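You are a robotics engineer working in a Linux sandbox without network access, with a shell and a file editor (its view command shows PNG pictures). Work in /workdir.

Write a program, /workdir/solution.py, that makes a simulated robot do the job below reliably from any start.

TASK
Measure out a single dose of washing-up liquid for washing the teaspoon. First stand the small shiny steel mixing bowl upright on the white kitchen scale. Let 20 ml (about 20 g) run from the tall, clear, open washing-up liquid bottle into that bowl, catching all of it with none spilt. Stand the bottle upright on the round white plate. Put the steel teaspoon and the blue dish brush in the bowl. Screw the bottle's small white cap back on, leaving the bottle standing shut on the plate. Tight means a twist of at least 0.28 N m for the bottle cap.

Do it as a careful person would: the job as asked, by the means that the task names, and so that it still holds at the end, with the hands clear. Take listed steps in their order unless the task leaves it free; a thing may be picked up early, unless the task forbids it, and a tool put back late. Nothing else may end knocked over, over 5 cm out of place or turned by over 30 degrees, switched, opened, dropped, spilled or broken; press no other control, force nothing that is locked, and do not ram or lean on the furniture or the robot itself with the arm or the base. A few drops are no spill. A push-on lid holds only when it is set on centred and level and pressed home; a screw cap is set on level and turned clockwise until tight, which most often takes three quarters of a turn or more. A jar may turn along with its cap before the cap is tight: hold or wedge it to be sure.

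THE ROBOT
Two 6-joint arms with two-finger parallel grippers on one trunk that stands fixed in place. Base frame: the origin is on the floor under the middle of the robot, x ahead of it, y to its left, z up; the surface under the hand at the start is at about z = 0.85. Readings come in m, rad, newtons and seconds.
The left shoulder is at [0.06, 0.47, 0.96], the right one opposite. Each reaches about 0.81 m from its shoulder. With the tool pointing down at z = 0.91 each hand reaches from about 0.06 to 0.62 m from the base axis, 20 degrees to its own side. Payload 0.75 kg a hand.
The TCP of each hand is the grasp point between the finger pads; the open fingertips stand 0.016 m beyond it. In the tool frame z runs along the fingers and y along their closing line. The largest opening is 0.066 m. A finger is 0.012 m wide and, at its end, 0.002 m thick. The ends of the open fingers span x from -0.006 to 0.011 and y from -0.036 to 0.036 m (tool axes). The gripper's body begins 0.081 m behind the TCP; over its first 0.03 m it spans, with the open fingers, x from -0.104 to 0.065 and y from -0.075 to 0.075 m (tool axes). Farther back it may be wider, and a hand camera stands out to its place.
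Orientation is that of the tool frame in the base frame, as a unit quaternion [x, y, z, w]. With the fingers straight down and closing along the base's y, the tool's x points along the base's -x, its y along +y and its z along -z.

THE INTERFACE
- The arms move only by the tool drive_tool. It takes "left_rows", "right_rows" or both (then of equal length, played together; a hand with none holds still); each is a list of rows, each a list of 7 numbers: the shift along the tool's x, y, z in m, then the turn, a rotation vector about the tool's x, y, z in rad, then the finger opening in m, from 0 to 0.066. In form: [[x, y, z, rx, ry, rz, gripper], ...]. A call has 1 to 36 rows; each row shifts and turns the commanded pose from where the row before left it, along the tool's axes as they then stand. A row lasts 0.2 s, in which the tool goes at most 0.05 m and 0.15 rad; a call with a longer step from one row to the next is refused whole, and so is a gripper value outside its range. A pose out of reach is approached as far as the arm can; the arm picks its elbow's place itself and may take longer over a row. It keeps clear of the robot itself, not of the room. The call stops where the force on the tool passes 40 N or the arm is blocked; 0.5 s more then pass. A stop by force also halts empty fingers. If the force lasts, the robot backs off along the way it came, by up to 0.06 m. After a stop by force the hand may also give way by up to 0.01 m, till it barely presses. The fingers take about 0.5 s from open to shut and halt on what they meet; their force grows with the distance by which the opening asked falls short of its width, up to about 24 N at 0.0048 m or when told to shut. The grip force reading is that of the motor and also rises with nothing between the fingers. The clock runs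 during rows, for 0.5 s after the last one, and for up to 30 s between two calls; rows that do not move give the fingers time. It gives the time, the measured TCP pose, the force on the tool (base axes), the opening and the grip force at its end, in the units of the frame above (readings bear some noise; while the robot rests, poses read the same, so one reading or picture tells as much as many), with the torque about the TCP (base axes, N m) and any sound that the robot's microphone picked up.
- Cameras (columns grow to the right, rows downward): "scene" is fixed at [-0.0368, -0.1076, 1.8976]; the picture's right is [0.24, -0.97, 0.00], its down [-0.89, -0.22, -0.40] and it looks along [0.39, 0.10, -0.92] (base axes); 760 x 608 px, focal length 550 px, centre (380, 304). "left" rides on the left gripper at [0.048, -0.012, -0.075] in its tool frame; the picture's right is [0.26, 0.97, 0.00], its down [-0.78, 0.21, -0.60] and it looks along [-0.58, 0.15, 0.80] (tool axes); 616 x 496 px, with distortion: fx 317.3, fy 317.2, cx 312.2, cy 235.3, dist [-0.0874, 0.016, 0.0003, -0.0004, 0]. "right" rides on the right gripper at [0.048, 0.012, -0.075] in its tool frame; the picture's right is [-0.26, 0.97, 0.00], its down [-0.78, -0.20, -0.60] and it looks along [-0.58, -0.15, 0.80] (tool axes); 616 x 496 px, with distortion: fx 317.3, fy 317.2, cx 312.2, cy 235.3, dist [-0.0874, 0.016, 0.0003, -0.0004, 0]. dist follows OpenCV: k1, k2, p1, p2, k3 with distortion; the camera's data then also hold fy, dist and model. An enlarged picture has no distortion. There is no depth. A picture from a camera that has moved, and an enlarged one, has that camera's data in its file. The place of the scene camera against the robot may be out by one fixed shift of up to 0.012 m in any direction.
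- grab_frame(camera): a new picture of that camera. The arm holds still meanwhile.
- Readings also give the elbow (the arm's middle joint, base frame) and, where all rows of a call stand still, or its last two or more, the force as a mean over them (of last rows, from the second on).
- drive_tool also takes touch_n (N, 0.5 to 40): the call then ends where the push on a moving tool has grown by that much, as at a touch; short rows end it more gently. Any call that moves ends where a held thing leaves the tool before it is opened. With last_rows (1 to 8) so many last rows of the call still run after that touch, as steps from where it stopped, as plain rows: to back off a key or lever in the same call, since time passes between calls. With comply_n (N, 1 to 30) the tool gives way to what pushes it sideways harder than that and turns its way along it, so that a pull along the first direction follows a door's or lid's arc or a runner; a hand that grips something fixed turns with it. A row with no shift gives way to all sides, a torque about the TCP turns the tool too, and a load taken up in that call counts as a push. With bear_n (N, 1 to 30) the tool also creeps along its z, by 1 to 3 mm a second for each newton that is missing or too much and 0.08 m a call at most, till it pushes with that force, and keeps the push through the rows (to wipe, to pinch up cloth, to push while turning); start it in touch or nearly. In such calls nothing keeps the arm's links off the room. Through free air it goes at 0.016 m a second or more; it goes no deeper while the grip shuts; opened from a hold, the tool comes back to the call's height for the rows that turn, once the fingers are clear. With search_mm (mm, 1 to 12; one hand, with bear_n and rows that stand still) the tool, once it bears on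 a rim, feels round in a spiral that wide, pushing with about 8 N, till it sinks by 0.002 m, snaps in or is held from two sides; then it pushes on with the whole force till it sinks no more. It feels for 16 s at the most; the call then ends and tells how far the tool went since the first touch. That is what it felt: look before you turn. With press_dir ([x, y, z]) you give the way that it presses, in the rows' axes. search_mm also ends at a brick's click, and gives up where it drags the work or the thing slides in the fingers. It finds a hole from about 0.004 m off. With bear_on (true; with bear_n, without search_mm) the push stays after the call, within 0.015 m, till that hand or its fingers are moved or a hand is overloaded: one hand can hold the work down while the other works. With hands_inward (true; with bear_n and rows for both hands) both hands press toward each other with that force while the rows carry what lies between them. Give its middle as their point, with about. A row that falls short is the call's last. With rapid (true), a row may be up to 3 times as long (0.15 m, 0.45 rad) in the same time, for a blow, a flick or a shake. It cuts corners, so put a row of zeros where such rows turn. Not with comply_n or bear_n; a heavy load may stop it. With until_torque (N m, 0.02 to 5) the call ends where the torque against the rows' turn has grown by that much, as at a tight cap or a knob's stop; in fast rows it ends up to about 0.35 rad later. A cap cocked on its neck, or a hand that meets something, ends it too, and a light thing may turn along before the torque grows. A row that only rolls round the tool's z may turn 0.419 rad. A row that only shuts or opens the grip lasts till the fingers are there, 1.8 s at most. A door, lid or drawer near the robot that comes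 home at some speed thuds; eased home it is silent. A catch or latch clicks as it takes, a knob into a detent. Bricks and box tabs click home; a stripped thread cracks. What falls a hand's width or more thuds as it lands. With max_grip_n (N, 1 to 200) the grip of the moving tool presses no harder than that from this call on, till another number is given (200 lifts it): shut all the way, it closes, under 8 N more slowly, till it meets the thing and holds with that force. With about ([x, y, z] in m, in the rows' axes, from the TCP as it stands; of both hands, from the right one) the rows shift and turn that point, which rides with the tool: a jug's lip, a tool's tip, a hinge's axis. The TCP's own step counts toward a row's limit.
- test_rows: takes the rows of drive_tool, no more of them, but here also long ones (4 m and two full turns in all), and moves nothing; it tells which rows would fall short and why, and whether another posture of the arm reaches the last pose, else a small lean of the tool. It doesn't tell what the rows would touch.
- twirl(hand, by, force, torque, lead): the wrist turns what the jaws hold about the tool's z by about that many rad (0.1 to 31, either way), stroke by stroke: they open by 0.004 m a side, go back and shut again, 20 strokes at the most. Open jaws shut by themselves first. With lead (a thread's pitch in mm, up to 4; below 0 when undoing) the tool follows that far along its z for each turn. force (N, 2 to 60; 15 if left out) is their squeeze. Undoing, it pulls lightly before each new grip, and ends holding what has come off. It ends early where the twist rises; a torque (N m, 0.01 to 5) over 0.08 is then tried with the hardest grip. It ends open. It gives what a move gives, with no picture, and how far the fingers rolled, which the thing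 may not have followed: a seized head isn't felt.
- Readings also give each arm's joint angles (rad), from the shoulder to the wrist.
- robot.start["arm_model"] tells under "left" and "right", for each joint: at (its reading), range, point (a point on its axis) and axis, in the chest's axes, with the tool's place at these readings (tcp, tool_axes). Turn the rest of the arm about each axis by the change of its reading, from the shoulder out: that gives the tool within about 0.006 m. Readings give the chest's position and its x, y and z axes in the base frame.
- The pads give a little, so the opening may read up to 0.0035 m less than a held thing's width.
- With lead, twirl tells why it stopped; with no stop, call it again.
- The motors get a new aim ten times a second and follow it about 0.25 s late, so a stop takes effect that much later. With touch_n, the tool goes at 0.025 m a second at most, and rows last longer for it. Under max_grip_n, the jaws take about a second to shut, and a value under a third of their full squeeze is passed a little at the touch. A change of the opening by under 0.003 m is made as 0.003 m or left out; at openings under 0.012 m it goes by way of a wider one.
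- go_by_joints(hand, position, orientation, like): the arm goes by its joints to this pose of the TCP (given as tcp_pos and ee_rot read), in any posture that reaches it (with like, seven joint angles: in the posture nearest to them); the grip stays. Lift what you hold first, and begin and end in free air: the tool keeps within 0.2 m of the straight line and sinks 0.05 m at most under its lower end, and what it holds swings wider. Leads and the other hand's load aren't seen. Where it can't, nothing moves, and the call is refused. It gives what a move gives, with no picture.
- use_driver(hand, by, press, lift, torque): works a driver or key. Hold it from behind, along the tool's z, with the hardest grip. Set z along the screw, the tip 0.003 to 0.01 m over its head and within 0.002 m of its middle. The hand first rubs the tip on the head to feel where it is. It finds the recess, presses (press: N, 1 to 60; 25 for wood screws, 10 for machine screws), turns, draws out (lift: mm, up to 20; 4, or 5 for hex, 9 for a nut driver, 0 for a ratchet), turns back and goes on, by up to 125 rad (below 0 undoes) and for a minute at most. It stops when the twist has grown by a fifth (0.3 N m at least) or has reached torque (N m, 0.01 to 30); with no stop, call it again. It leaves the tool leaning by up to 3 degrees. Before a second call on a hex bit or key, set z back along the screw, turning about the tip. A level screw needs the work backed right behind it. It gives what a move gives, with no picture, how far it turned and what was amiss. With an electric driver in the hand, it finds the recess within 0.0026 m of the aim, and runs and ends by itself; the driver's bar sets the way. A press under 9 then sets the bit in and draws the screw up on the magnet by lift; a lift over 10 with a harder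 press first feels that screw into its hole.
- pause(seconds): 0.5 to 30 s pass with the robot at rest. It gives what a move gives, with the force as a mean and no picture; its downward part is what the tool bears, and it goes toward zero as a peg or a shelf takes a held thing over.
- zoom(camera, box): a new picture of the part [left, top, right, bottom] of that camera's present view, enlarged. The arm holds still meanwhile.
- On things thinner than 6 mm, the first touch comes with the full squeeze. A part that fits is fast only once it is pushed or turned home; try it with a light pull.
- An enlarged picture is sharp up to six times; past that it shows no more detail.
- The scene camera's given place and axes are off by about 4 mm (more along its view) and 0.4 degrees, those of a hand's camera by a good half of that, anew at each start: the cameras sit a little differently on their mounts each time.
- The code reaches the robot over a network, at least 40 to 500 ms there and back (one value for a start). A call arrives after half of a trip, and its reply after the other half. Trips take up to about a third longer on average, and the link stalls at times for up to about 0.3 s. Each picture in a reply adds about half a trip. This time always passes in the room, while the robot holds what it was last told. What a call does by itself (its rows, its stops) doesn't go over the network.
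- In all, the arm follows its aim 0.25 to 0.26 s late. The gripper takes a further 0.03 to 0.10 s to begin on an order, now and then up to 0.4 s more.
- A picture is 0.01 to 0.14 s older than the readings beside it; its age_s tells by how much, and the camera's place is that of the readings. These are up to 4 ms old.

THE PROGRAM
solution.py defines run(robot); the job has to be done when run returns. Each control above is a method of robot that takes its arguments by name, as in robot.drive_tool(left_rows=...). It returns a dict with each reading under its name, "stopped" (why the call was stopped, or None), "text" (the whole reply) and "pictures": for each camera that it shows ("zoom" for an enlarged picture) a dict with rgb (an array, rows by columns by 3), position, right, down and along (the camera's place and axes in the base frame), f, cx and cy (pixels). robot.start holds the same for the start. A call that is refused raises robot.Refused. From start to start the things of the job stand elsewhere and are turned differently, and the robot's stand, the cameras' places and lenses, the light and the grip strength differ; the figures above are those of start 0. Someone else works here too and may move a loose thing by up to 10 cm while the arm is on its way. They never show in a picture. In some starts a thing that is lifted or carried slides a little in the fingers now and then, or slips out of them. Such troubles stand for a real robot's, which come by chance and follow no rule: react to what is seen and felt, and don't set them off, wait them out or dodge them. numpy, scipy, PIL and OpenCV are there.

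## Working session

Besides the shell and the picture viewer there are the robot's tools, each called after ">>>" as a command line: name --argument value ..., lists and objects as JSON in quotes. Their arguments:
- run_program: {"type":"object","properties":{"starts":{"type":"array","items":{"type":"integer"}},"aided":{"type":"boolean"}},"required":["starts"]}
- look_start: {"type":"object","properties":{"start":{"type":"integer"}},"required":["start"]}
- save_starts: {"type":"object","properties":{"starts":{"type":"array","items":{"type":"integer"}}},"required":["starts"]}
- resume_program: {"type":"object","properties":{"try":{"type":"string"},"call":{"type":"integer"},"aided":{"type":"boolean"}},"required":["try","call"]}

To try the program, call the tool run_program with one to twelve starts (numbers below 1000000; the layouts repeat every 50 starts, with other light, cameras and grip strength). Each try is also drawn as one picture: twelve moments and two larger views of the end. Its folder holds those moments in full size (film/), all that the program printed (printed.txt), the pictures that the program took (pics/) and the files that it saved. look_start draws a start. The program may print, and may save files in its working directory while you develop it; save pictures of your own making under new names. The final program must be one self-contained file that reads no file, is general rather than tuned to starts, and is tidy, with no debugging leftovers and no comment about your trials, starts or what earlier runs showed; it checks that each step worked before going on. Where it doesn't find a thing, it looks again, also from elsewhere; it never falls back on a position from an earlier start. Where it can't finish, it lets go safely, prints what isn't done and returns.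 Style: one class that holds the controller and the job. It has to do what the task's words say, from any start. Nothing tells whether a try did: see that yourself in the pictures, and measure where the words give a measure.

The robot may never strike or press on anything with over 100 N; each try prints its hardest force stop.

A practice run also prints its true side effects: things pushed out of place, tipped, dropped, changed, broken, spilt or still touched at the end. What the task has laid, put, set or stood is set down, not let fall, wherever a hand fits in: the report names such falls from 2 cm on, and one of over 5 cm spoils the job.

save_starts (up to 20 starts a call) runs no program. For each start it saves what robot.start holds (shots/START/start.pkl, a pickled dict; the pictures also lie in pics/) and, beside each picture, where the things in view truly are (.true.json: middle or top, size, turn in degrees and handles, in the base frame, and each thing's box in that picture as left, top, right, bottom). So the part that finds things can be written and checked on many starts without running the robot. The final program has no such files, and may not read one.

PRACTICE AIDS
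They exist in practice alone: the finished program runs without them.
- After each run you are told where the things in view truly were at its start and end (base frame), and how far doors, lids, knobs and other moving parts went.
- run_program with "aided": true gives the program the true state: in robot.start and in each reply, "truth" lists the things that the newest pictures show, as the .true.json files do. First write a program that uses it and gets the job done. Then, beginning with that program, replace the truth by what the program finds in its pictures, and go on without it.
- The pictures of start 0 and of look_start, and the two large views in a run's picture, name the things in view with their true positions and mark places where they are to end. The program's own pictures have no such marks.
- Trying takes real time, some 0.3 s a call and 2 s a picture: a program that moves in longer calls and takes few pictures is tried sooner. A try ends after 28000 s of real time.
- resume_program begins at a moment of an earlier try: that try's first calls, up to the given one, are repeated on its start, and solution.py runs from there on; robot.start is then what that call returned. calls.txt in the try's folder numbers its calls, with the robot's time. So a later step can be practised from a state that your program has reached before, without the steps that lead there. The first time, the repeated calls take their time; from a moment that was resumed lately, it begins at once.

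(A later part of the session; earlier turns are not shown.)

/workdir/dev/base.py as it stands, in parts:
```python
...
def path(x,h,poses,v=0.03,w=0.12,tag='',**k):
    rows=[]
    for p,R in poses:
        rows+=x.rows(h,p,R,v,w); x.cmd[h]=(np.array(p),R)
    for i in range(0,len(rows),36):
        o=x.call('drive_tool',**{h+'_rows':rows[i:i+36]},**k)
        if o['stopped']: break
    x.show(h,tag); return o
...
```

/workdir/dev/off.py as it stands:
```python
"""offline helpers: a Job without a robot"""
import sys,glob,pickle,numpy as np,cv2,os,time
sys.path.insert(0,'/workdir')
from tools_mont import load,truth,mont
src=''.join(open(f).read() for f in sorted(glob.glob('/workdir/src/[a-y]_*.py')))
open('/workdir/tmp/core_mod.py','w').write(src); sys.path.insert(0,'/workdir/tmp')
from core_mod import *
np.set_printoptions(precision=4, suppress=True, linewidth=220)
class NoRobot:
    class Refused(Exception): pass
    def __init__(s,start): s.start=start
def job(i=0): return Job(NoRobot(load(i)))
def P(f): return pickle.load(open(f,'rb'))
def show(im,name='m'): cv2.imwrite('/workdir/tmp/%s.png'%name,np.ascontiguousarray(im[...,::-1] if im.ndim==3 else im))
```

```bash
cd /workdir; grep -n "STEP\|MISHAP\|SAVED" runs/021_start28/log.txt; echo; sed -n '/STEP shut_bottle/,$p' runs/021_start28/log.txt | head -80; ls runs/021_start28 | head -30
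```

```text
1:[0 0.0 r0] ==== STEP survey
42:[59 84.8 r198] SAVED survey at call 59
43:[59 84.8 r198] ==== STEP stand_bowl
66:[80 124.7 r245] SAVED stand_bowl at call 80
67:[80 124.7 r245] ==== STEP prepare
91:[103 157.6 r291] SAVED prepare at call 103
92:[103 157.6 r291] ==== STEP dose
170:[201 300.7 r1047] SAVED dose at call 201
171:[201 300.7 r1047] ==== STEP stand_bottle
189:[217 326.5 r1102] SAVED stand_bottle at call 217
190:[217 326.5 r1102] ==== STEP put_spoon_in
216:[244 370.0 r1188] SAVED put_spoon_in at call 244
217:[244 370.0 r1188] ==== STEP put_brush_in
248:[276 415.6 r1291] SAVED put_brush_in at call 276
249:[276 415.6 r1291] ==== STEP shut_bottle
317:[343 487.1 r1460] MISHAP shut_bottle Traceback (most recent call last):
346:[350 512.8 r1505] ==== STEP shut_bottle
421:[418 592.7 r1710] MISHAP shut_bottle Traceback (most recent call last):
435:[421 603.7 r1727] ==== STEP shut_bottle
510:[489 683.1 r1917] MISHAP shut_bottle Traceback (most recent call last):
524:[492 694.1 r1932] SAVED shut_bottle at call 492
525:[492 694.1 r1932] ==== STEP return_plate
526:[492 694.1 r1932] SAVED return_plate at call 492

[276 415.6 r1291] ==== STEP shut_bottle
[277 415.6 r1292] LOCATE plate scene fit 0.80 OK [ 0.3841 -0.2441  0.85   -0.    ] moved 0.0 off [-4.9  1.9]  v277_scene.pkl 1.6s
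[278 415.6 r1294] LOCATE bottle scene fit 0.62 OK [ 0.3835 -0.2409  0.856  -1.0648] moved 0.2 off [-5.5  2.1] -2.0 v278_scene.pkl 1.8s
[279 415.6 r1296] LOCATE plate scene fit 0.81 OK [ 0.3841 -0.2441  0.85   -0.    ] moved 0.0 off [-4.9  1.9]  v279_scene.pkl 1.6s
[279 415.6 r1296]   choose cost 0.00 best 0.00 7 q [ 0.27  0.59  1.15 -0.    1.4  -0.  ] room 0.013 0.0s
[280 415.6 r1297] LOCATE bottle scene fit 0.60 OK [ 0.3835 -0.2413  0.856  -1.0648] moved 0.5 off [-5.5  1.7] -2.0 v280_scene.pkl 1.6s
[280 415.6 r1297]   choose cost 0.30 best 0.00 16 q [ 1.19  0.7   1.46  0.22 -0.61 -0.18] room 0.007 0.0s
[281 424.4 r1308]   drive 36 l p [ 0.3392 -0.156   0.9713] err [ 1.8  2.2 -9.7] [ 1.7 -0.7 -0.3] q [ 1.19  0.72  1.47  0.21 -0.61 -0.19] F [0.8, -2.7, 5.4] T [0.28, 0.17, -0.09] gap 0.0657 0
[282 424.4 r1309] LOCATE bottle scene fit 0.59 OK [ 0.3835 -0.2413  0.856  -1.0648] moved 0.0 off [-5.5  1.7] -2.0 v282_scene.pkl 1.6s
[283 427.8 r1314]   drive 13 l p [ 0.3697 -0.2364  0.9795] err [-8.9 -3.9 -1.5] [ 0.5 -0.2 -1. ] q [ 1.18  1.01  0.86  0.34 -0.31 -0.34] F [-11.5, 22.4, 2.9] T [-0.32, -0.2, 0.14] gap 0.0657 0
[284 428.6 r1315]   drive 1 l p [ 0.3757 -0.2348  0.9817] err [-3.1 -1.7  0.8] [ 0.1 -0.2 -0.2] q [ 1.18  1.01  0.85  0.37 -0.31 -0.36] F [-12.0, 23.7, 3.4] T [-0.2, -0.11, 0.07] gap 0.0657 0
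[285 429.4 r1316]   drive 1 l p [ 0.377  -0.2343  0.9805] err [-1.2 -0.5 -0.8] [ 0.3 -0.1 -0.3] q [ 1.18  1.02  0.85  0.36 -0.31 -0.35] F [-4.2, 7.2, 4.8] T [0.36, 0.25, -0.13] gap 0.0657 0
[286 430.1 r1318]   drive 1 l p [ 0.3793 -0.2334  0.9799] err [0.  0.2 0.3] [ 0.3  0.  -0.3] q [ 1.17  1.02  0.85  0.35 -0.31 -0.34] F [0.5, -3.7, 3.7] T [0.38, 0.26, -0.15] gap 0.0657 0
[287 430.9 r1319]   drive 1 l p [ 0.3792 -0.2332  0.9793] err [ 0.9  0.2 -0.6] [ 0.4 -0.5 -0.2] q [ 1.17  1.02  0.85  0.34 -0.31 -0.34] F [9.5, -19.8, -5.3] T [0.0, 0.03, 0.03] gap 0.0657 0
[288 431.7 r1321]   drive 1 l p [ 0.3794 -0.2331  0.9793] err [ 1.2  0.4 -1.5] [ 0.3 -0.3 -0.1] q [ 1.17  1.02  0.85  0.35 -0.31 -0.34] F [13.4, -23.5, -7.7] T [-0.17, -0.16, 0.09] gap 0.0657 0
[289 432.5 r1322]   drive 1 l p [ 0.3787 -0.2331  0.9777] err [ 0.5  0.4 -2.9] [0.3 0.2 0. ] q [ 1.17  1.02  0.85  0.36 -0.31 -0.34] F [13.3, -24.9, -8.1] T [-0.14, -0.14, 0.07] gap 0.0657 0
[290 433.3 r1324]   drive 1 l p [ 0.3786 -0.2331  0.9779] err [-0.   0.1 -2.6] [ 0.5  0.  -0. ] q [ 1.17  1.02  0.86  0.36 -0.31 -0.35] F [11.7, -22.1, -8.0] T [-0.04, -0.1, 0.03] gap 0.0657 0
[291 434.1 r1325]   drive 1 l p [ 0.3785 -0.2327  0.9804] err [-0.5  0.9  1.3] [ 0.4 -0.3 -0.1] q [ 1.17  1.01  0.86  0.36 -0.31 -0.35] F [5.2, -9.7, -6.5] T [0.25, 0.16, -0.08] gap 0.0657 0
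[292 435.3 r1328]   fingers 0 l p [ 0.3783 -0.2331  0.9819]  q [ 1.17  1.01  0.86  0.35 -0.32 -0.34] F [6.1, -13.6, -0.1] T [0.37, 0.25, -0.13] gap 0.0413 29
[293 435.3 r1329] LOCATE bottle scene fit 0.60 OK [ 0.3796 -0.2435  0.856  -0.9898] moved 4.4 off [-7.4  0.5] 3.3 v293_scene.pkl 1.6s
[293 435.3 r1329]   choose cost 0.00 best 0.00 7 q [ 0.27  0.59  1.15 -0.    1.4  -0.  ] room 0.013 0.0s
[294 440.0 r1339]   drive 19 r p [ 0.5533 -0.3367  0.9277] err [-1.  -1.2  1.7] [-0.   0.3 -0. ] q [ 0.26  0.59  1.15  0.    1.41 -0.  ] F [-20.6, -4.9, -1.3] T [-0.1, 0.49, 0.04] gap 0.0660 0
[296 441.1 r1342] LOCATE cap right fit 0.77 OK [ 0.5542 -0.3355  0.85   -0.3343] moved 0.0 off [-4.8  2.5]  v296_right.pkl 0.0s
[297 443.0 r1347]   drive 6 r p [ 0.5551 -0.3357  0.8722] err [ 0.9 -0.2  1.2] [-0.1 -0.3  0.1] q [ 0.27  0.64  1.25 -0.    1.25 -0.  ] F [4.8, 1.0, 6.2] T [-0.03, 0.41, 0.0] gap 0.0660 0
[298 443.8 r1349]   drive 1 r p [ 0.5543 -0.3361  0.8694] err [-0.1 -0.7 -1.7] [-0.1 -0.1  0.1] q [ 0.27  0.64  1.26 -0.    1.24 -0.  ] F [6.9, 1.1, 5.1] T [-0.03, 0.49, 0.0] gap 0.0660 0
[299 444.6 r1350]   drive 1 r p [ 0.5529 -0.3361  0.8695] err [-1.4 -0.8 -0.7] [-0.2  0.1  0.2] q [ 0.27  0.64  1.26 -0.    1.25 -0.  ] F [-21.8, -6.5, -1.6] T [0.18, -0.45, -0.02] gap 0.0660 0
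[300 445.4 r1352]   drive 1 r p [ 0.5529 -0.3359  0.8697] err [-1.6 -0.9 -0.5] [-0.2  0.3  0.2] q [ 0.27  0.64  1.26 -0.    1.25 -0.  ] F [-20.9, -6.2, -1.1] T [0.21, -0.44, 0.01] gap 0.0660 0
[301 446.2 r1354]   drive 1 r p [ 0.5529 -0.3357  0.8698] err [-1.3 -0.4 -0.1] [-0.2  0.1  0.2] q [ 0.27  0.64  1.25 -0.    1.25 -0.  ] F [-20.7, -4.3, -2.0] T [0.18, -0.46, 0.01] gap 0.0660 0
[302 446.9 r1355]   drive 1 r p [ 0.5539 -0.3345  0.8713] err [-0.8  0.9  0.9] [-0.2  0.2  0.2] q [ 0.27  0.64  1.25 -0.    1.26  0.  ] F [-22.1, -5.9, -1.0] T [0.19, -0.38, -0.01] gap 0.0660 0
[303 447.7 r1357]   drive 1 r p [ 0.554  -0.3333  0.8706] err [-0.6  1.9  0.2] [-0.1 -0.   0.1] q [ 0.27  0.64  1.24 -0.    1.26  0.  ] F [-20.4, -5.9, -1.0] T [0.19, -0.32, -0.02] gap 0.0660 0
[304 448.7 r1359]   drive 1 r p [ 0.5541 -0.333   0.8707] err [-0.8  2.3 -0.4] [-0.1 -0.1  0.1] q [ 0.27  0.65  1.24 -0.    1.26  0.  ] F [-9.7, -2.8, 0.5] T [0.12, -0.2, 0.02] gap 0.0660 0
[305 449.5 r1361]   drive 1 r p [ 0.554  -0.3328  0.8706] err [-0.9  2.8  0.3] [-0.1 -0.1  0.1] q [ 0.27  0.65  1.24 -0.    1.26  0.01] F [-0.3, 0.0, 0.4] T [0.15, -0.2, -0.01] gap 0.0660 0
[306 450.7 r1363]   fingers 0 r p [ 0.5528 -0.3329  0.8718]  q [ 0.27  0.65  1.24 -0.    1.27  0.01] F [-13.4, -3.2, 0.7] T [-0.09, 0.01, 0.06] gap 0.0314 30
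[307 452.3 r1369]   drive 5 r p [ 0.5523 -0.3333  0.9238] err [-1.7 -0.5  3.2] [-0.1  0.   0. ] q [ 0.27  0.59  1.16 -0.    1.4   0.01] F [-2.3, -1.0, -8.6] T [0.02, -0.45, 0.04] gap 0.0314 29
[307 452.3 r1369]   choose cost 0.00 best 0.00 1 q [ 0.63  0.11  0.99 -0.    2.04 -2.83] room 0.050 0.0s
[308 459.0 r1385]   drive 30 r p [ 0.3489 -0.2552  1.1868] err [-1.3  1.2 -0.8] [-0.4  0.  -0.5] q [ 0.64  0.11  0.99 -0.01  2.04 -2.82] F [2.2, 0.5, 6.6] T [0.1, -0.05, 0.0] gap 0.0314 29
[310 460.1 r1389] HELDCAP [0.0006 0.     0.0185] planned [ 0.0005 -0.0027  0.0206] off [-5.7  2.1]  v310_right.pkl
[311 461.0 r1392]   drive 1 r p [ 0.35   -0.2635  1.1881] err [-3.1  1.9  2.6] [-0.1 -0.9  0.3] q [ 0.62  0.09  1.02 -0.01  2.02 -2.85] F [15.3, 11.7, 16.4] T [-0.17, 0.42, -0.02] gap 0.0314 29
[315 463.3 r1400]   drive 2 r p [ 0.3443 -0.2443  1.1845] err [-1.2 -1.6 -1. ] [-0.4 -0.  -0.1] q [ 0.67  0.12  0.99 -0.01  2.04 -2.79] F [-13.3, -11.2, -16.6] T [0.13, -0.31, 0.0] gap 0.0314 28
[318 464.4 r1404] MOUTH rough [ 0.3783 -0.2443  1.149 ] standing [ 0.3835 -0.2413  0.856  -1.0648] found [ 0.3778 -0.2406  1.149 ] off [-7.2  3.4]  v318_right.pkl
[318 464.4 r1404]    TRUTH [('bottle', [[0.385, -0.244, 1.015], -60.0, 1], True), ('cap', [[0.35, -0.246, 1.184], 69.0, 0], True)]
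[319 466.0 r1409]   drive 4 r p [ 0.3727 -0.2384  1.1826] err [-4.5  2.3  1.1] [-0.2  0.2  0.6] q [ 0.64  0.23  0.84 -0.    2.08 -2.84] F [-20.5, -12.3, -17.4] T [0.14, -0.34, -0.07] gap 0.0314 29
[320 467.0 r1411]   drive 2 r p [ 0.3737 -0.2411  1.1772] err [-3.5 -0.3  3.7] [ 0.3 -0.   0.4] q [ 0.63  0.21  0.89  0.    2.04 -2.84] F [14.5, 13.2, 18.0] T [-0.3, 0.44, -0.02] gap 0.0314 29
[321 467.8 r1414]   drive 1 r p [ 0.3762 -0.2421  1.1749] err [-1.1 -1.7  1.5] [ 0.2 -0.1 -0. ] q [ 0.62  0.21  0.9   0.    2.03 -2.84] F [-6.2, -2.1, 2.2] T [-0.12, 0.2, 0.02] gap 0.0314 29
[322 468.6 r1416]   drive 1 r p [ 0.3775 -0.241   1.1729] err [ 0.  -0.2 -0. ] [-0.2 -0.2 -0.1] q [ 0.63  0.21  0.9  -0.    2.03 -2.84] F [-19.5, -12.4, -15.7] T [0.18, -0.08, 0.04] gap 0.0314 29
[323 469.4 r1418]   drive 1 r p [ 0.3771 -0.241   1.1731] err [-0.1 -0.3 -0.4] [-0.2  0.2  0. ] q [ 0.63  0.22  0.9  -0.    2.03 -2.84] F [-19.4, -11.3, -18.4] T [0.18, -0.35, -0.07] gap 0.0314 29
[324 470.1 r1420]   drive 1 r p [ 0.3768 -0.2408  1.1705] err [-0.5 -0.3  1.1] [ 0.1  0.  -0.1] q [ 0.63  0.21  0.91  0.    2.02 -2.84] F [15.1, 12.6, 16.3] T [-0.34, 0.4, 0.0] gap 0.0314 30
[325 470.9 r1422]   drive 1 r p [ 0.3758 -0.241   1.1685] err [-1.5 -0.4  1.9] [ 0.3  0.1 -0.1] q [ 0.62  0.2   0.94  0.    2.   -2.84] F [14.7, 12.2, 17.1] T [-0.35, 0.43, 0.01] gap 0.0314 29
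[326 471.7 r1424]   drive 1 r p [ 0.3756 -0.2411  1.1666] err [-1.7 -0.5  2.9] [ 0.4 -0.  -0.1] q [ 0.62  0.19  0.95  0.    1.99 -2.84] F [13.9, 12.6, 18.5] T [-0.38, 0.38, -0.02] gap 0.0314 30
[327 472.5 r1425]   drive 1 r p [ 0.3747 -0.2415  1.1662] err [-2.6 -0.9  5.4] [ 0.7 -0.4 -0.1] q [ 0.62  0.18  0.97  0.    1.98 -2.84] F [13.9, 11.7, 18.9] T [-0.31, 0.33, 0.0] gap 0.0314 29
[328 473.3 r1427]   drive 1 r p [ 0.3747 -0.2418  1.1638] err [-2.5 -1.2  5.9] [ 0.7 -0.4 -0.1] q [ 0.62  0.18  0.99  0.01  1.97 -2.84] F [11.3, 10.7, 18.5] T [-0.39, 0.39, -0.04] gap 0.0314 29
[329 474.1 r1429]   drive 1 r p [ 0.3746 -0.2416  1.161 ] err [-2.6 -1.   6. ] [ 0.6 -0.3 -0.1] q [ 0.62  0.17  1.    0.01  1.96 -2.84] F [11.8, 10.3, 17.9] T [-0.39, 0.36, -0.04] gap 0.0314 29
[330 474.9 r1431]   drive 1 r p [ 0.3748 -0.2414  1.158 ] err [-2.4 -0.8  5.9] [ 0.6 -0.3 -0.1] q [ 0.62  0.17  1.02  0.01  1.95 -2.84] F [11.2, 10.9, 17.2] T [-0.38, 0.38, -0.01] gap 0.0314 29
[331 475.6 r1433]   drive 1 r p [ 0.3742 -0.2418  1.1551] err [-3.  -1.2  5.9] [ 0.6 -0.3 -0.1] q [ 0.62  0.16  1.04  0.01  1.93 -2.84] F [11.2, 9.8, 17.9] T [-0.38, 0.37, -0.01] gap 0.0314 29
[332 476.4 r1435]   drive 1 r p [ 0.3741 -0.2421  1.1522] err [-3.1 -1.4  5.9] [ 0.6 -0.3 -0.1] q [ 0.62  0.16  1.06  0.01  1.92 -2.84] F [10.9, 9.9, 17.0] T [-0.39, 0.38, -0.01] gap 0.0314 29
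[333 477.2 r1438]   drive 1 r p [ 0.3745 -0.2419  1.1499] err [-2.7 -1.1  6.5] [ 0.7 -0.4 -0.1] q [ 0.62  0.15  1.07  0.01  1.91 -2.84] F [10.2, 9.5, 18.0] T [-0.37, 0.41, -0.01] gap 0.0314 29
[334 478.0 r1440]   drive 1 r p [ 0.3739 -0.2418  1.1474] err [-3.3 -1.   6.9] [ 0.6 -0.3 -0.1] q [ 0.62  0.15  1.09  0.01  1.9  -2.84] F [9.5, 9.4, 17.4] T [-0.4, 0.44, -0.03] gap 0.0314 30
[334 478.0 r1440] REGRIP
[336 480.8 r1447] SOUND heard: thud, thud, thud
[336 480.8 r1447]   fingers 0.0474 r p [ 0.3733 -0.2417  1.1468]  q [ 0.62  0.15  1.09  0.01  1.9  -2.84] F [-3.7, -2.4, -3.0] T [0.14, -0.1, 0.0] gap 0.0472 0
[337 481.6 r1448] SOUND heard: thud, thud, thud
[337 481.6 r1448]   drive 1 r p [ 0.3736 -0.2416  1.1468] err [-0.4  0.2  0.4] [ 0.1 -0.1 -0.5] q [ 0.62  0.15  1.09  0.01  1.89 -2.84] F [2.7, 2.3, 8.3] T [-0.26, 0.44, -0.04] gap 0.0472 0
[338 482.4 r1450]   drive 1 r p [ 0.3758 -0.2406  1.1469] err [ 1.2  0.8 -4.1] [-0.3  0.4 -0.3] q [ 0.63  0.17  1.06  0.    1.92 -2.83] F [-16.3, -12.2, -13.5] T [0.25, -0.29, 0.02] gap 0.0472 1
[339 483.3 r1452]   drive 1 r p [ 0.376  -0.2406  1.1477] err [ 0.8  0.8 -2.8] [-0.3  0.2 -0.2] q [ 0.63  0.17  1.05 -0.    1.92 -2.83] F [-5.6, -2.8, -10.6] T [0.26, -0.25, -0.1] gap 0.0472 0
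[340 484.3 r1454]   drive 1 r p [ 0.3759 -0.2407  1.1485] err [ 1.   0.5 -2.4] [0.  0.4 0.1] q [ 0.62  0.17  1.05  0.    1.93 -2.84] F [-3.3, -2.9, -11.2] T [0.23, -0.34, -0.08] gap 0.0472 0
[341 485.1 r1456]   drive 1 r p [ 0.3757 -0.2412  1.1506] err [0.6 0.1 0. ] [-0.   0.1  0.2] q [ 0.63  0.17  1.04  0.    1.93 -2.84] F [-6.5, -4.7, -12.5] T [0.35, -0.33, 0.04] gap 0.0472 0
[342 485.9 r1458]   drive 1 r p [ 0.3752 -0.2415  1.151 ] err [-0.1 -0.7  0.1] [ 0.  -0.   0.2] q [ 0.63  0.17  1.04  0.    1.93 -2.84] F [-3.9, -4.1, -11.6] T [0.33, -0.3, 0.04] gap 0.0472 0
[343 487.1 r1460]   fingers 0 r p [ 0.3737 -0.2417  1.1539]  q [ 0.63  0.16  1.04 -0.    1.93 -2.84] F [2.9, 2.7, 1.5] T [-0.02, 0.2, 0.03] gap 0.0000 23
[343 487.1 r1460] MISHAP shut_bottle Traceback (most recent call last):
  File "solution.py", line 1678, in logged
    try: return step()
                ~~~~^^
  File "solution.py", line 1560, in shut_bottle
    self.tighten_cap()
    ~~~~~~~~~~~~~~~~^^
  File "solution.py", line 1539, in tighten_cap
    self.regrip_cap()
    ~~~~~~~~~~~~~~~^^
  File "solution.py", line 1669, in regrip_cap
    s.log('REGRIP'); super().regrip_cap()
calls.txt
film
film.png
log.txt
pics
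printed.txt
solution.py
state_dose.pkl
state_prepare.pkl
state_put_brush_in.pkl
state_put_spoon_in.pkl
state_return_plate.pkl
state_shut_bottle.pkl
state_stand_bottle.pkl
state_stand_bowl.pkl
state_survey.pkl
v003_scene.pkl
v004_scene.pkl
v005_scene.pkl
v006_scene.pkl
v007_scene.pkl
v008_scene.pkl
v009_scene.pkl
v010_scene.pkl
v011_scene.pkl
v012_scene.pkl
v013_scene.pkl
v014_scene.pkl
v015_scene.pkl
v017_left.pkl
```

```bash
cd /workdir; for s in 0 1 8 13 18 19 25 32 67; do echo "=== $s"; sed -n '/STEP shut_bottle/,$p' runs/021_start$s/log.txt | awk '/HELDCAP/{f=1} /REGRIP/{if(f){exit}} f' | sed -e 's/ r[0-9]*\]/]/; s/ q \[.*F \[/ F [/; s/ T \[.*gap/ gap/; s/drive //' | grep -v "call drive" | cut -c1-150 | awk '/HELDCAP|MOUTH|TRUTH|ROLL/{print;next} {sub(/\] \[[^]]*\] F.*/,"]"); print}' | sed -e 's/^\[\([0-9]*\) [0-9.]*\] */\1 /' | head -28; done 2>&1 | head -230
```

```text
=== 0
321 HELDCAP [-0.0015  0.      0.02  ] planned [-0.0009 -0.0013  0.0205] off [ 7.5 -1.8]  v321_right.pkl
322 2 r p [ 0.3178 -0.2834  1.186 ] err [-3.7  3.2 -1. ]
326 2 r p [ 0.3128 -0.264   1.1848] err [-0.9 -0.1 -2.2]
329 MOUTH rough [ 0.3445 -0.266   1.149 ] standing [ 0.3445 -0.266   0.856   1.8359] found [ 0.3452 -0.2659  1.149 ] off [8.2 0.1]  v329_right
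329 TRUTH [('bottle', [[0.337, -0.266, 1.011], 106.0, 1], True), ('cap', [[0.303, -0.262, 1.187], 71.0, 1], True)]
330 4 r p [ 0.3446 -0.2647  1.1835] err [-2.   0.7  0.5]
331 2 r p [ 0.3465 -0.2646  1.1776] err [-0.2  0.8  2.6]
332 1 r p [ 0.3455 -0.2663  1.1769] err [-1.6 -1.   2. ]
333 1 r p [ 0.3466 -0.2659  1.1743] err [-0.8 -0.5 -0.6]
334 1 r p [ 0.3478 -0.2657  1.174 ] err [ 1.2 -0.3 -1. ]
335 1 r p [ 0.3476 -0.2651  1.1694] err [-0.6  0.5 -1. ]
336 1 r p [ 0.348  -0.2647  1.1659] err [-0.   0.9 -1.6]
337 1 r p [ 0.3478 -0.2647  1.163 ] err [-0.   0.9 -1.7]
338 1 r p [ 0.3472 -0.2655  1.1615] err [-0.5  0.  -0.4]
339 1 r p [ 0.3468 -0.266   1.1609] err [-0.7 -0.5  1.9]
340 1 r p [ 0.3458 -0.2667  1.1603] err [-1.6 -1.2  4.1]
341 ROLL 0.00 q6 -2.85 Tz 0.03 left -0.03 p [ 0.3441 -0.2677  1.1537] gap 0.0314
=== 1
291 HELDCAP [-0.0009  0.      0.015 ] planned [-0.0006 -0.0012  0.0203] off [6.3 3.2]  v291_right.pkl
292 2 r p [ 0.3653 -0.2638  1.1812] err [-1.9  4.9 -0.8]
296 2 r p [ 0.3594 -0.2451  1.1812] err [-1.1  0.6 -0.8]
299 MOUTH rough [ 0.3917 -0.249   1.149 ] standing [ 0.3917 -0.2542  0.856   1.9745] found [ 0.3885 -0.2555  1.149 ] off [3.5 3.5]  v299_right
299 TRUTH [('bottle', [[0.385, -0.259, 1.003], -66.0, 0], True), ('cap', [[0.352, -0.249, 1.184], 84.0, 2], True)]
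300 4 r p [ 0.3883 -0.2548  1.1784] err [-1.1  0.4  0.4]
301 2 r p [ 0.389  -0.2554  1.1697] err [-0.4 -0.1 -0.3]
302 1 r p [ 0.3892 -0.2558  1.1694] err [-0.2 -0.5 -0.6]
303 1 r p [ 0.3899 -0.2558  1.1665] err [ 0.3  0.1 -0.2]
304 1 r p [ 0.3892 -0.256   1.1644] err [-0.4 -0.2  0.6]
305 1 r p [ 0.3891 -0.2563  1.1612] err [-0.5 -0.5  0.4]
306 1 r p [ 0.3894 -0.2561  1.1581] err [-0.2 -0.4  0.3]
307 1 r p [ 0.3894 -0.2559  1.1548] err [-0.1 -0.3 -0.1]
308 1 r p [ 0.3888 -0.2565  1.1523] err [-0.7 -0.9  0.4]
309 1 r p [ 0.3883 -0.2566  1.1521] err [-1.2 -1.1  3.3]
310 1 r p [ 0.3879 -0.2568  1.1522] err [-1.6 -1.3  6.3]
=== 8
341 HELDCAP [0.0018 0.     0.017 ] planned [0.0006 0.0007 0.0212] off [2.9 2.5]  v341_right.pkl
342 2 r p [ 0.2924 -0.2078  1.1834] err [-2.1  2.4 -0.6]
346 2 r p [ 0.2802 -0.1891  1.1838] err [-1.8  0.4 -0.2]
349 MOUTH rough [ 0.3155 -0.1835  1.149 ] standing [ 0.3181 -0.1857  0.856   1.8843] found [ 0.318  -0.1843  1.149 ] off [1.  4.7]  v349_right
349 TRUTH [('bottle', [[0.317, -0.189, 1.003], 110.0, 0], True), ('cap', [[0.279, -0.19, 1.185], 89.0, 0], True)]
350 4 r p [ 0.3149 -0.1847  1.1799] err [-1.6  0.5 -0.1]
351 2 r p [ 0.3166 -0.1854  1.1715] err [ 0.2 -0.3 -0.5]
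352 1 r p [ 0.3167 -0.1855  1.1714] err [ 0.2 -0.4 -0.6]
353 1 r p [ 0.3158 -0.1867  1.171 ] err [-0.8 -1.4  2.8]
354 1 r p [ 0.3153 -0.1874  1.1704] err [-1.2 -2.1  5.1]
355 1 r p [ 0.3158 -0.1871  1.1656] err [-0.7 -1.8  3.2]
356 1 r p [ 0.3172 -0.1871  1.1599] err [ 0.7 -1.8  0.5]
357 1 r p [ 0.3174 -0.1869  1.1579] err [ 0.9 -1.6  1.4]
358 1 r p [ 0.3167 -0.1878  1.1544] err [ 0.2 -2.5  0.8]
359 1 r p [ 0.3163 -0.1882  1.1544] err [-0.2 -3.   3.8]
360 1 r p [ 0.3161 -0.1885  1.1545] err [-0.4 -3.3  6.7]
=== 13
335 HELDCAP [0.0024 0.     0.0195] planned [ 0.0021 -0.0017  0.0231] off [3.1 7.4]  v335_right.pkl
336 1 r p [ 0.3576 -0.2662  1.1865] err [0.  1.9 0. ]
340 2 r p [ 0.3497 -0.2466  1.19  ] err [-0.6 -1.4  3.5]
343 MOUTH rough [ 0.3848 -0.2468  1.149 ] standing [ 0.391  -0.2432  0.856   2.1719] found [ 0.3885 -0.2449  1.149 ] off [0.5 5.1]  v343_right
343 TRUTH [('bottle', [[0.388, -0.25, 1.003], 122.0, 1], True), ('cap', [[0.349, -0.253, 1.19], 85.0, 2], True)]
344 4 r p [ 0.3858 -0.2458  1.1832] err [-0.5 -0.2  0.7]
345 2 r p [ 0.3857 -0.2466  1.1749] err [-0.6 -1.   0.4]
346 1 r p [ 0.3856 -0.2466  1.1749] err [-1.1 -1.4  1. ]
347 1 r p [ 0.386  -0.2452  1.1738] err [-0.3  0.3 -0.8]
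348 1 r p [ 0.3859 -0.2456  1.1763] err [-0.3  0.   1.8]
349 1 r p [ 0.3863 -0.2451  1.1721] err [-0.   0.5 -0.7]
350 1 r p [ 0.3858 -0.2453  1.1698] err [-0.5  0.3 -0.1]
351 1 r p [ 0.385  -0.2459  1.1674] err [-1.3 -0.3  0.3]
352 1 r p [ 0.3858 -0.2455  1.1643] err [-0.5  0.  -0. ]
353 1 r p [ 0.3852 -0.2461  1.1615] err [-1.1 -0.6  0. ]
354 1 r p [ 0.3855 -0.2459  1.1585] err [-0.8 -0.4 -0.1]
355 1 r p [ 0.386  -0.2467  1.1555] err [-0.3 -1.1 -0.3]
356 1 r p [ 0.3851 -0.2472  1.1553] err [-1.1 -1.6  2.4]
357 1 r p [ 0.3844 -0.2476  1.1553] err [-1.9 -2.   5.3]
=== 18
317 HELDCAP [-0.0009  0.      0.0215] planned [ 0.0005 -0.0001  0.0218] off [ 1.6 -4.8]  v317_right.pkl
318 2 r p [ 0.3522 -0.2487  1.1904] err [-1.9  0.2  1.9]
322 2 r p [ 0.3449 -0.2252  1.1862] err [-0.8  1.2 -2.3]
325 MOUTH rough [ 0.3772 -0.2275  1.149 ] standing [ 0.3768 -0.2308  0.856  -1.1001] found [ 0.3806 -0.2298  1.149 ] off [ 4.6 -4.8]  v325_rig
325 TRUTH [('bottle', [[0.376, -0.225, 1.003], -62.0, 0], True), ('cap', [[0.343, -0.22, 1.188], 96.0, 2], True)]
326 4 r p [ 0.3806 -0.2308  1.1856] err [-0.8 -1.2  1.1]
327 2 r p [ 0.3802 -0.2317  1.1783] err [-1.2 -2.2  1.8]
328 1 r p [ 0.3809 -0.2313  1.1764] err [-0.5 -2.1  0.9]
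329 1 r p [ 0.3818 -0.2304  1.1756] err [ 0.3 -1.4 -0.2]
330 1 r p [ 0.3815 -0.2306  1.177 ] err [-0.1 -1.5  1.2]
331 1 r p [ 0.3816 -0.2306  1.1772] err [-0.  -1.5  1.4]
332 1 r p [ 0.382  -0.2306  1.179 ] err [ 0.4 -1.5  2.9]
333 1 r p [ 0.3821 -0.2305  1.1782] err [ 0.4 -1.8  2.6]
334 1 r p [ 0.3827 -0.2298  1.1756] err [ 1.2 -1.  -0.3]
335 1 r p [ 0.3826 -0.2302  1.1765] err [ 1.2 -1.   0.4]
336 1 r p [ 0.3831 -0.2299  1.1764] err [ 1.7 -0.4 -0.1]
337 1 r p [ 0.3832 -0.23    1.1742] err [-0.2 -0.2  0.9]
338 1 r p [ 0.383  -0.23    1.1705] err [-0.2 -0.2  0.2]
339 1 r p [ 0.3825 -0.2305  1.1701] err [-0.6 -0.8  2.8]
340 1 r p [ 0.3817 -0.2309  1.17  ] err [-1.2 -1.2  5.6]
341 ROLL 0.00 q6 -2.86 Tz 0.02 left 0.02 p [ 0.3807 -0.2321  1.1663] gap 0.0317
343 4 r p [ 0.3842 -0.2275  1.181 ] err [ 2.8  2.  -7.5]
345 HELDCAP [-0.0024  0.      0.0215] planned [-0.0009  0.      0.0215] off [-3.5 -6.4]  v345_right.pkl
346 3 r p [ 0.3612 -0.2473  1.1855] err [ 2.3  3.3 -3. ]
350 2 r p [ 0.3532 -0.2248  1.1829] err [ 2.7  3.3 -5.6]
353 MOUTH rough [ 0.3806 -0.2298  1.149 ] standing [ 0.3768 -0.2308  0.856  -1.1001] found [ 0.3768 -0.2309  1.149 ] off [ 0.8 -4.9]  v353_rig
353 TRUTH [('bottle', [[0.376, -0.226, 1.003], -62.0, 0], True), ('cap', [[0.354, -0.219, 1.186], 96.0, 13], True)]
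354 3 r p [ 0.3788 -0.2288  1.1824] err [-0.2  1.3 -2.1]
=== 19
405 HELDCAP [0.0015 0.     0.0205] planned [ 0.0014 -0.0005  0.0232] off [-0.9 -7.7]  v405_right.pkl
406 1 r p [ 0.3177 -0.2815  1.1872] err [-0.7  3.5 -0.3]
410 2 r p [ 0.31   -0.2625  1.1854] err [-0.5 -0.2 -2.1]
413 MOUTH rough [ 0.3442 -0.2634  1.149 ] standing [ 0.3494 -0.2624  0.856   1.7806] found [ 0.3464 -0.2654  1.149 ] off [-3.6 -7.4]  v413_rig
413 TRUTH [('bottle', [[0.35, -0.258, 1.003], -77.0, 1], True), ('cap', [[0.312, -0.254, 1.184], 86.0, 1], True)]
414 4 r p [ 0.3436 -0.2657  1.183 ] err [-1.4  0.2 -0.5]
415 2 r p [ 0.345  -0.2656  1.1767] err [-0.   0.3  1.2]
416 1 r p [ 0.3445 -0.2661  1.1763] err [-0.9 -0.1  0.8]
417 1 r p [ 0.3446 -0.2666  1.1751] err [-0.4 -0.7 -0.4]
418 1 r p [ 0.3457 -0.2662  1.1713] err [ 0.7 -0.3 -0.8]
419 1 r p [ 0.3455 -0.2663  1.1697] err [ 0.5 -0.4  0.6]
420 1 r p [ 0.3459 -0.2659  1.1668] err [0.9 0.  0.6]
421 1 r p [ 0.3454 -0.2664  1.1634] err [ 0.5 -0.5  0.2]
422 1 r p [ 0.3454 -0.2662  1.1606] err [ 0.5 -0.3  0.3]
423 1 r p [ 0.3454 -0.266   1.1575] err [ 0.4 -0.1  0.3]
424 1 r p [ 0.3445 -0.2666  1.1572] err [-0.5 -0.7  2.9]
425 1 r p [ 0.3436 -0.2668  1.1571] err [-1.4 -0.9  5.7]
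=== 25
550 HELDCAP [0.0006 0.     0.019 ] planned [-0.0001 -0.0004  0.0211] off [ 5.9 -0.2]  v550_right.pkl
551 1 r p [ 0.3157 -0.2817  1.1852] err [-2.   1.6 -0.8]
555 2 r p [ 0.3095 -0.2595  1.1863] err [-0.4  1.2  0.3]
558 MOUTH rough [ 0.3427 -0.2619  1.149 ] standing [ 0.3462 -0.2629  0.856   1.8819] found [ 0.3476 -0.2663  1.149 ] off [ 3.6 -0.3]  v558_ri
558 TRUTH [('bottle', [[0.344, -0.266, 1.003], 110.0, 0], True), ('cap', [[0.304, -0.258, 1.186], 90.0, 1], True)]
559 4 r p [ 0.345  -0.265   1.1828] err [-2.   1.5  0.8]
560 2 r p [ 0.3469 -0.2662  1.1732] err [-0.1  0.3 -0.8]
561 1 r p [ 0.3467 -0.2681  1.1758] err [-0.3 -1.6  1.8]
562 1 r p [ 0.3472 -0.2682  1.1716] err [-0.1 -0.5 -0.9]
563 1 r p [ 0.3468 -0.2685  1.1716] err [-0.5 -0.9  1.8]
564 1 r p [ 0.3457 -0.269   1.1714] err [-1.6 -1.6  4.6]
565 ROLL 0.00 q6 -2.85 Tz 0.05 left -0.07 p [ 0.3455 -0.2676  1.155 ] gap 0.0319
=== 32
333 HELDCAP [-0.0006  0.      0.0205] planned [-0.0004 -0.0004  0.0216] off [0.4 0.8]  v333_right.pkl
334 1 r p [ 0.3266 -0.2932  1.185 ] err [ 2.7 -2.6 -2.5]
338 3 r p [ 0.3147 -0.2679  1.1897] err [-1.9 -0.2  2.2]
341 MOUTH rough [ 0.3482 -0.2702  1.149 ] standing [ 0.357  -0.267   0.856   1.8585] found [ 0.3504 -0.2665  1.149 ] off [-1.6  0.5]  v341_rig
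341 TRUTH [('bottle', [[0.352, -0.267, 1.003], -71.0, 1], True), ('cap', [[0.313, -0.269, 1.192], 72.0, 2], True)]
342 4 r p [ 0.3508 -0.2671  1.185 ] err [-0.2 -0.7  1.5]
343 2 r p [ 0.3504 -0.2662  1.1757] err [-0.6  0.2  0.2]
344 1 r p [ 0.3487 -0.2638  1.1752] err [-2.3  2.6 -0.3]
345 1 r p [ 0.3501 -0.2662  1.1756] err [-1.3 -0.1  0.1]
346 1 r p [ 0.3518 -0.2672  1.1734] err [ 0.8 -1.   0.9]
347 1 r p [ 0.3518 -0.2671  1.1693] err [ 0.8 -0.9 -0.2]
348 1 r p [ 0.3518 -0.2671  1.1666] err [ 0.8 -0.8  0.1]
349 1 r p [ 0.3521 -0.2671  1.1635] err [ 1.1 -0.8 -0. ]
350 1 r p [ 0.3519 -0.2672  1.1613] err [ 0.9 -0.9  0.8]
351 1 r p [ 0.3518 -0.2671  1.1578] err [ 0.8 -0.8  0.3]
352 1 r p [ 0.3521 -0.2668  1.1543] err [ 1.1 -0.5 -0.2]
353 1 r p [ 0.3517 -0.2676  1.1532] err [ 0.7 -1.3  1.7]
354 1 r p [ 0.35   -0.2683  1.1532] err [-1.1 -2.   4.7]
=== 67
312 HELDCAP [-0.0003  0.      0.017 ] planned [-0.0013 -0.0029  0.0208] off [-0.2 -6.2]  v312_right.pkl
313 2 r p [ 0.3047 -0.2813  1.1841] err [-4.4  5.2  0.1]
317 2 r p [ 0.3009 -0.2621  1.1828] err [ 0.1  1.8 -1.2]
320 MOUTH rough [ 0.3328 -0.2649  1.149 ] standing [ 0.3328 -0.2649  0.856   1.8586] found [ 0.3362 -0.266   1.149 ] off [ 1.2 -6. ]  v320_rig
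320 TRUTH [('bottle', [[0.335, -0.26, 1.003], -72.0, 1], True), ('cap', [[0.301, -0.256, 1.186], 95.0, 1], True)]
321 4 r p [ 0.334  -0.265   1.1809] err [-2.5  0.9  0.9]
322 2 r p [ 0.3357 -0.2648  1.1728] err [-0.8  1.1  0.8]
323 1 r p [ 0.3357 -0.2657  1.1715] err [-1.2 -0.  -0.1]
324 1 r p [ 0.3372 -0.2659  1.1712] err [ 0.1 -0.3 -0.1]
325 1 r p [ 0.3375 -0.2664  1.1715] err [ 1.1 -0.8 -0.2]
326 1 r p [ 0.3367 -0.2653  1.1718] err [0.1 0.5 0.4]
327 1 r p [ 0.3358 -0.2657  1.1728] err [-0.8  0.2  0.8]
328 1 r p [ 0.3369 -0.2648  1.1713] err [0.5 0.6 1.5]
329 1 r p [ 0.3375 -0.2648  1.1667] err [ 1.1  0.7 -0.3]
330 1 r p [ 0.3366 -0.2654  1.1644] err [0.3 0.1 0.2]
331 1 r p [ 0.337  -0.2651  1.1615] err [0.6 0.4 0.1]
332 1 r p [ 0.3363 -0.266   1.1596] err [-0.2 -0.5  1. ]
333 1 r p [ 0.3368 -0.2659  1.1562] err [ 0.3 -0.2  0.3]
334 1 r p [ 0.3373 -0.2659  1.1532] err [ 0.8 -0.2  0.2]
335 1 r p [ 0.3363 -0.2669  1.1528] err [-0.2 -1.2  2.6]
336 1 r p [ 0.3355 -0.2672  1.153 ] err [-0.9 -1.5  5.6]
```

```bash
cd /workdir; cat > tmp/t7.py <<'E'
import sys; sys.path.insert(0,'/workdir/dev')
from off import *
for s in (28,0):
    last=None
    for f in sorted(glob.glob('runs/021_start%d/v*.pkl'%s)):
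        d=P(f); t=d['truth'].get('washing-up liquid bottle')
        if t:
            k=(t['centre'],t['size'],t['yaw'],t.get('tilt'))
            if k!=last: print(s,os.path.basename(f),k)
            last=k
E
./py tmp/t7.py | tail -60
```

```text
28 v176_left.pkl ([0.606, 0.032, 1.064], [0.086, 0.044, 0.293], 15.0, 91)
28 v178_left.pkl ([0.606, 0.032, 1.065], [0.086, 0.044, 0.293], 15.0, 91)
28 v180_left.pkl ([0.606, 0.032, 1.066], [0.086, 0.044, 0.293], 15.0, 91)
28 v182_left.pkl ([0.606, 0.032, 1.067], [0.086, 0.044, 0.293], 15.0, 91)
28 v186_left.pkl ([0.606, 0.032, 1.064], [0.086, 0.044, 0.293], 15.0, 92)
28 v188_left.pkl ([0.606, 0.032, 1.066], [0.086, 0.044, 0.293], 15.0, 92)
28 v190_left.pkl ([0.604, 0.031, 1.067], [0.086, 0.044, 0.293], 15.0, 91)
28 v192_left.pkl ([0.604, 0.031, 1.068], [0.086, 0.044, 0.293], 15.0, 91)
28 v198_left.pkl ([0.605, 0.032, 1.054], [0.086, 0.044, 0.293], 19.0, 1)
28 v200_left.pkl ([0.604, 0.032, 1.057], [0.086, 0.044, 0.293], 19.0, 1)
28 v203_scene.pkl ([0.385, -0.238, 1.062], [0.086, 0.044, 0.293], -59.0, 1)
28 v216_scene.pkl ([0.389, -0.243, 1.003], [0.086, 0.044, 0.293], -59.0, 0)
28 v293_scene.pkl ([0.387, -0.244, 1.004], [0.086, 0.044, 0.293], -60.0, 1)
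28 v296_right.pkl ([0.386, -0.244, 1.007], [0.086, 0.044, 0.293], -60.0, 1)
28 v310_right.pkl ([0.385, -0.244, 1.014], [0.086, 0.044, 0.293], -60.0, 1)
28 v317_right.pkl ([0.385, -0.244, 1.015], [0.086, 0.044, 0.293], -60.0, 1)
28 v351_scene.pkl ([0.384, -0.246, 1.003], [0.086, 0.044, 0.293], -61.0, 0)
28 v361_scene.pkl ([0.38, -0.248, 1.003], [0.086, 0.044, 0.293], -61.0, 2)
28 v376_right.pkl ([0.381, -0.248, 1.003], [0.086, 0.044, 0.293], -61.0, 1)
28 v412_right.pkl ([0.382, -0.248, 1.003], [0.086, 0.044, 0.293], -61.0, 1)
28 v422_scene.pkl ([0.384, -0.247, 1.003], [0.086, 0.044, 0.293], -61.0, 0)
28 v432_scene.pkl ([0.38, -0.249, 1.003], [0.086, 0.044, 0.293], -62.0, 2)
28 v447_right.pkl ([0.38, -0.249, 1.003], [0.086, 0.044, 0.293], -62.0, 1)
28 v456_right.pkl ([0.381, -0.249, 1.003], [0.086, 0.044, 0.293], -62.0, 1)
0 v003_scene.pkl ([0.504, -0.043, 0.997], [0.086, 0.044, 0.293], 121.0, 0)
0 v127_scene.pkl ([0.503, -0.043, 0.997], [0.086, 0.044, 0.293], 45.0, 0)
0 v136_scene.pkl ([0.568, -0.036, 1.054], [0.086, 0.044, 0.293], 19.0, 0)
0 v139_left.pkl ([0.568, -0.036, 1.056], [0.086, 0.044, 0.293], 19.0, 0)
0 v140_left.pkl ([0.568, -0.035, 1.056], [0.086, 0.044, 0.293], 19.0, 0)
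0 v144_left.pkl ([0.568, -0.038, 1.05], [0.086, 0.044, 0.293], 19.0, 69)
0 v146_left.pkl ([0.567, -0.038, 1.048], [0.086, 0.044, 0.293], 19.0, 69)
0 v148_left.pkl ([0.567, -0.038, 1.048], [0.086, 0.044, 0.293], 20.0, 74)
0 v150_left.pkl ([0.567, -0.038, 1.047], [0.086, 0.044, 0.293], 20.0, 76)
0 v152_left.pkl ([0.567, -0.038, 1.046], [0.086, 0.044, 0.293], 20.0, 77)
0 v154_left.pkl ([0.567, -0.038, 1.045], [0.086, 0.044, 0.293], 20.0, 78)
0 v156_left.pkl ([0.567, -0.038, 1.045], [0.086, 0.044, 0.293], 20.0, 80)
0 v158_left.pkl ([0.567, -0.038, 1.045], [0.086, 0.044, 0.293], 20.0, 82)
0 v160_left.pkl ([0.567, -0.038, 1.044], [0.086, 0.044, 0.293], 20.0, 83)
0 v162_left.pkl ([0.567, -0.038, 1.044], [0.086, 0.044, 0.293], 20.0, 84)
0 v164_left.pkl ([0.567, -0.038, 1.043], [0.086, 0.044, 0.293], 20.0, 86)
0 v166_left.pkl ([0.567, -0.038, 1.043], [0.086, 0.044, 0.293], 20.0, 87)
0 v168_left.pkl ([0.567, -0.038, 1.043], [0.086, 0.044, 0.293], 20.0, 89)
0 v170_left.pkl ([0.567, -0.038, 1.043], [0.086, 0.044, 0.293], 20.0, 90)
0 v172_left.pkl ([0.567, -0.038, 1.043], [0.086, 0.044, 0.293], 20.0, 92)
0 v174_left.pkl ([0.567, -0.038, 1.042], [0.086, 0.044, 0.293], 20.0, 92)
0 v176_left.pkl ([0.567, -0.038, 1.042], [0.086, 0.044, 0.293], 20.0, 91)
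0 v180_left.pkl ([0.567, -0.038, 1.041], [0.086, 0.044, 0.293], 20.0, 91)
0 v188_left.pkl ([0.567, -0.037, 1.041], [0.086, 0.044, 0.293], 20.0, 92)
0 v192_left.pkl ([0.567, -0.037, 1.04], [0.086, 0.044, 0.293], 20.0, 92)
0 v194_left.pkl ([0.567, -0.038, 1.04], [0.086, 0.044, 0.293], 20.0, 92)
0 v200_left.pkl ([0.567, -0.038, 1.04], [0.086, 0.044, 0.293], 20.0, 91)
0 v202_left.pkl ([0.567, -0.037, 1.04], [0.086, 0.044, 0.293], 20.0, 91)
0 v208_left.pkl ([0.567, -0.033, 1.049], [0.086, 0.044, 0.293], 19.0, 1)
0 v210_left.pkl ([0.567, -0.033, 1.051], [0.086, 0.044, 0.293], 19.0, 1)
0 v213_scene.pkl ([0.341, -0.269, 1.061], [0.086, 0.044, 0.293], 106.0, 2)
0 v226_scene.pkl ([0.336, -0.266, 1.003], [0.086, 0.044, 0.293], 106.0, 0)
0 v307_right.pkl ([0.336, -0.266, 1.005], [0.086, 0.044, 0.293], 106.0, 0)
0 v321_right.pkl ([0.337, -0.266, 1.01], [0.086, 0.044, 0.293], 106.0, 1)
0 v329_right.pkl ([0.337, -0.266, 1.011], [0.086, 0.044, 0.293], 106.0, 1)
0 v389_scene.pkl ([0.337, -0.265, 1.003], [0.086, 0.044, 0.293], 105.0, 0)
```

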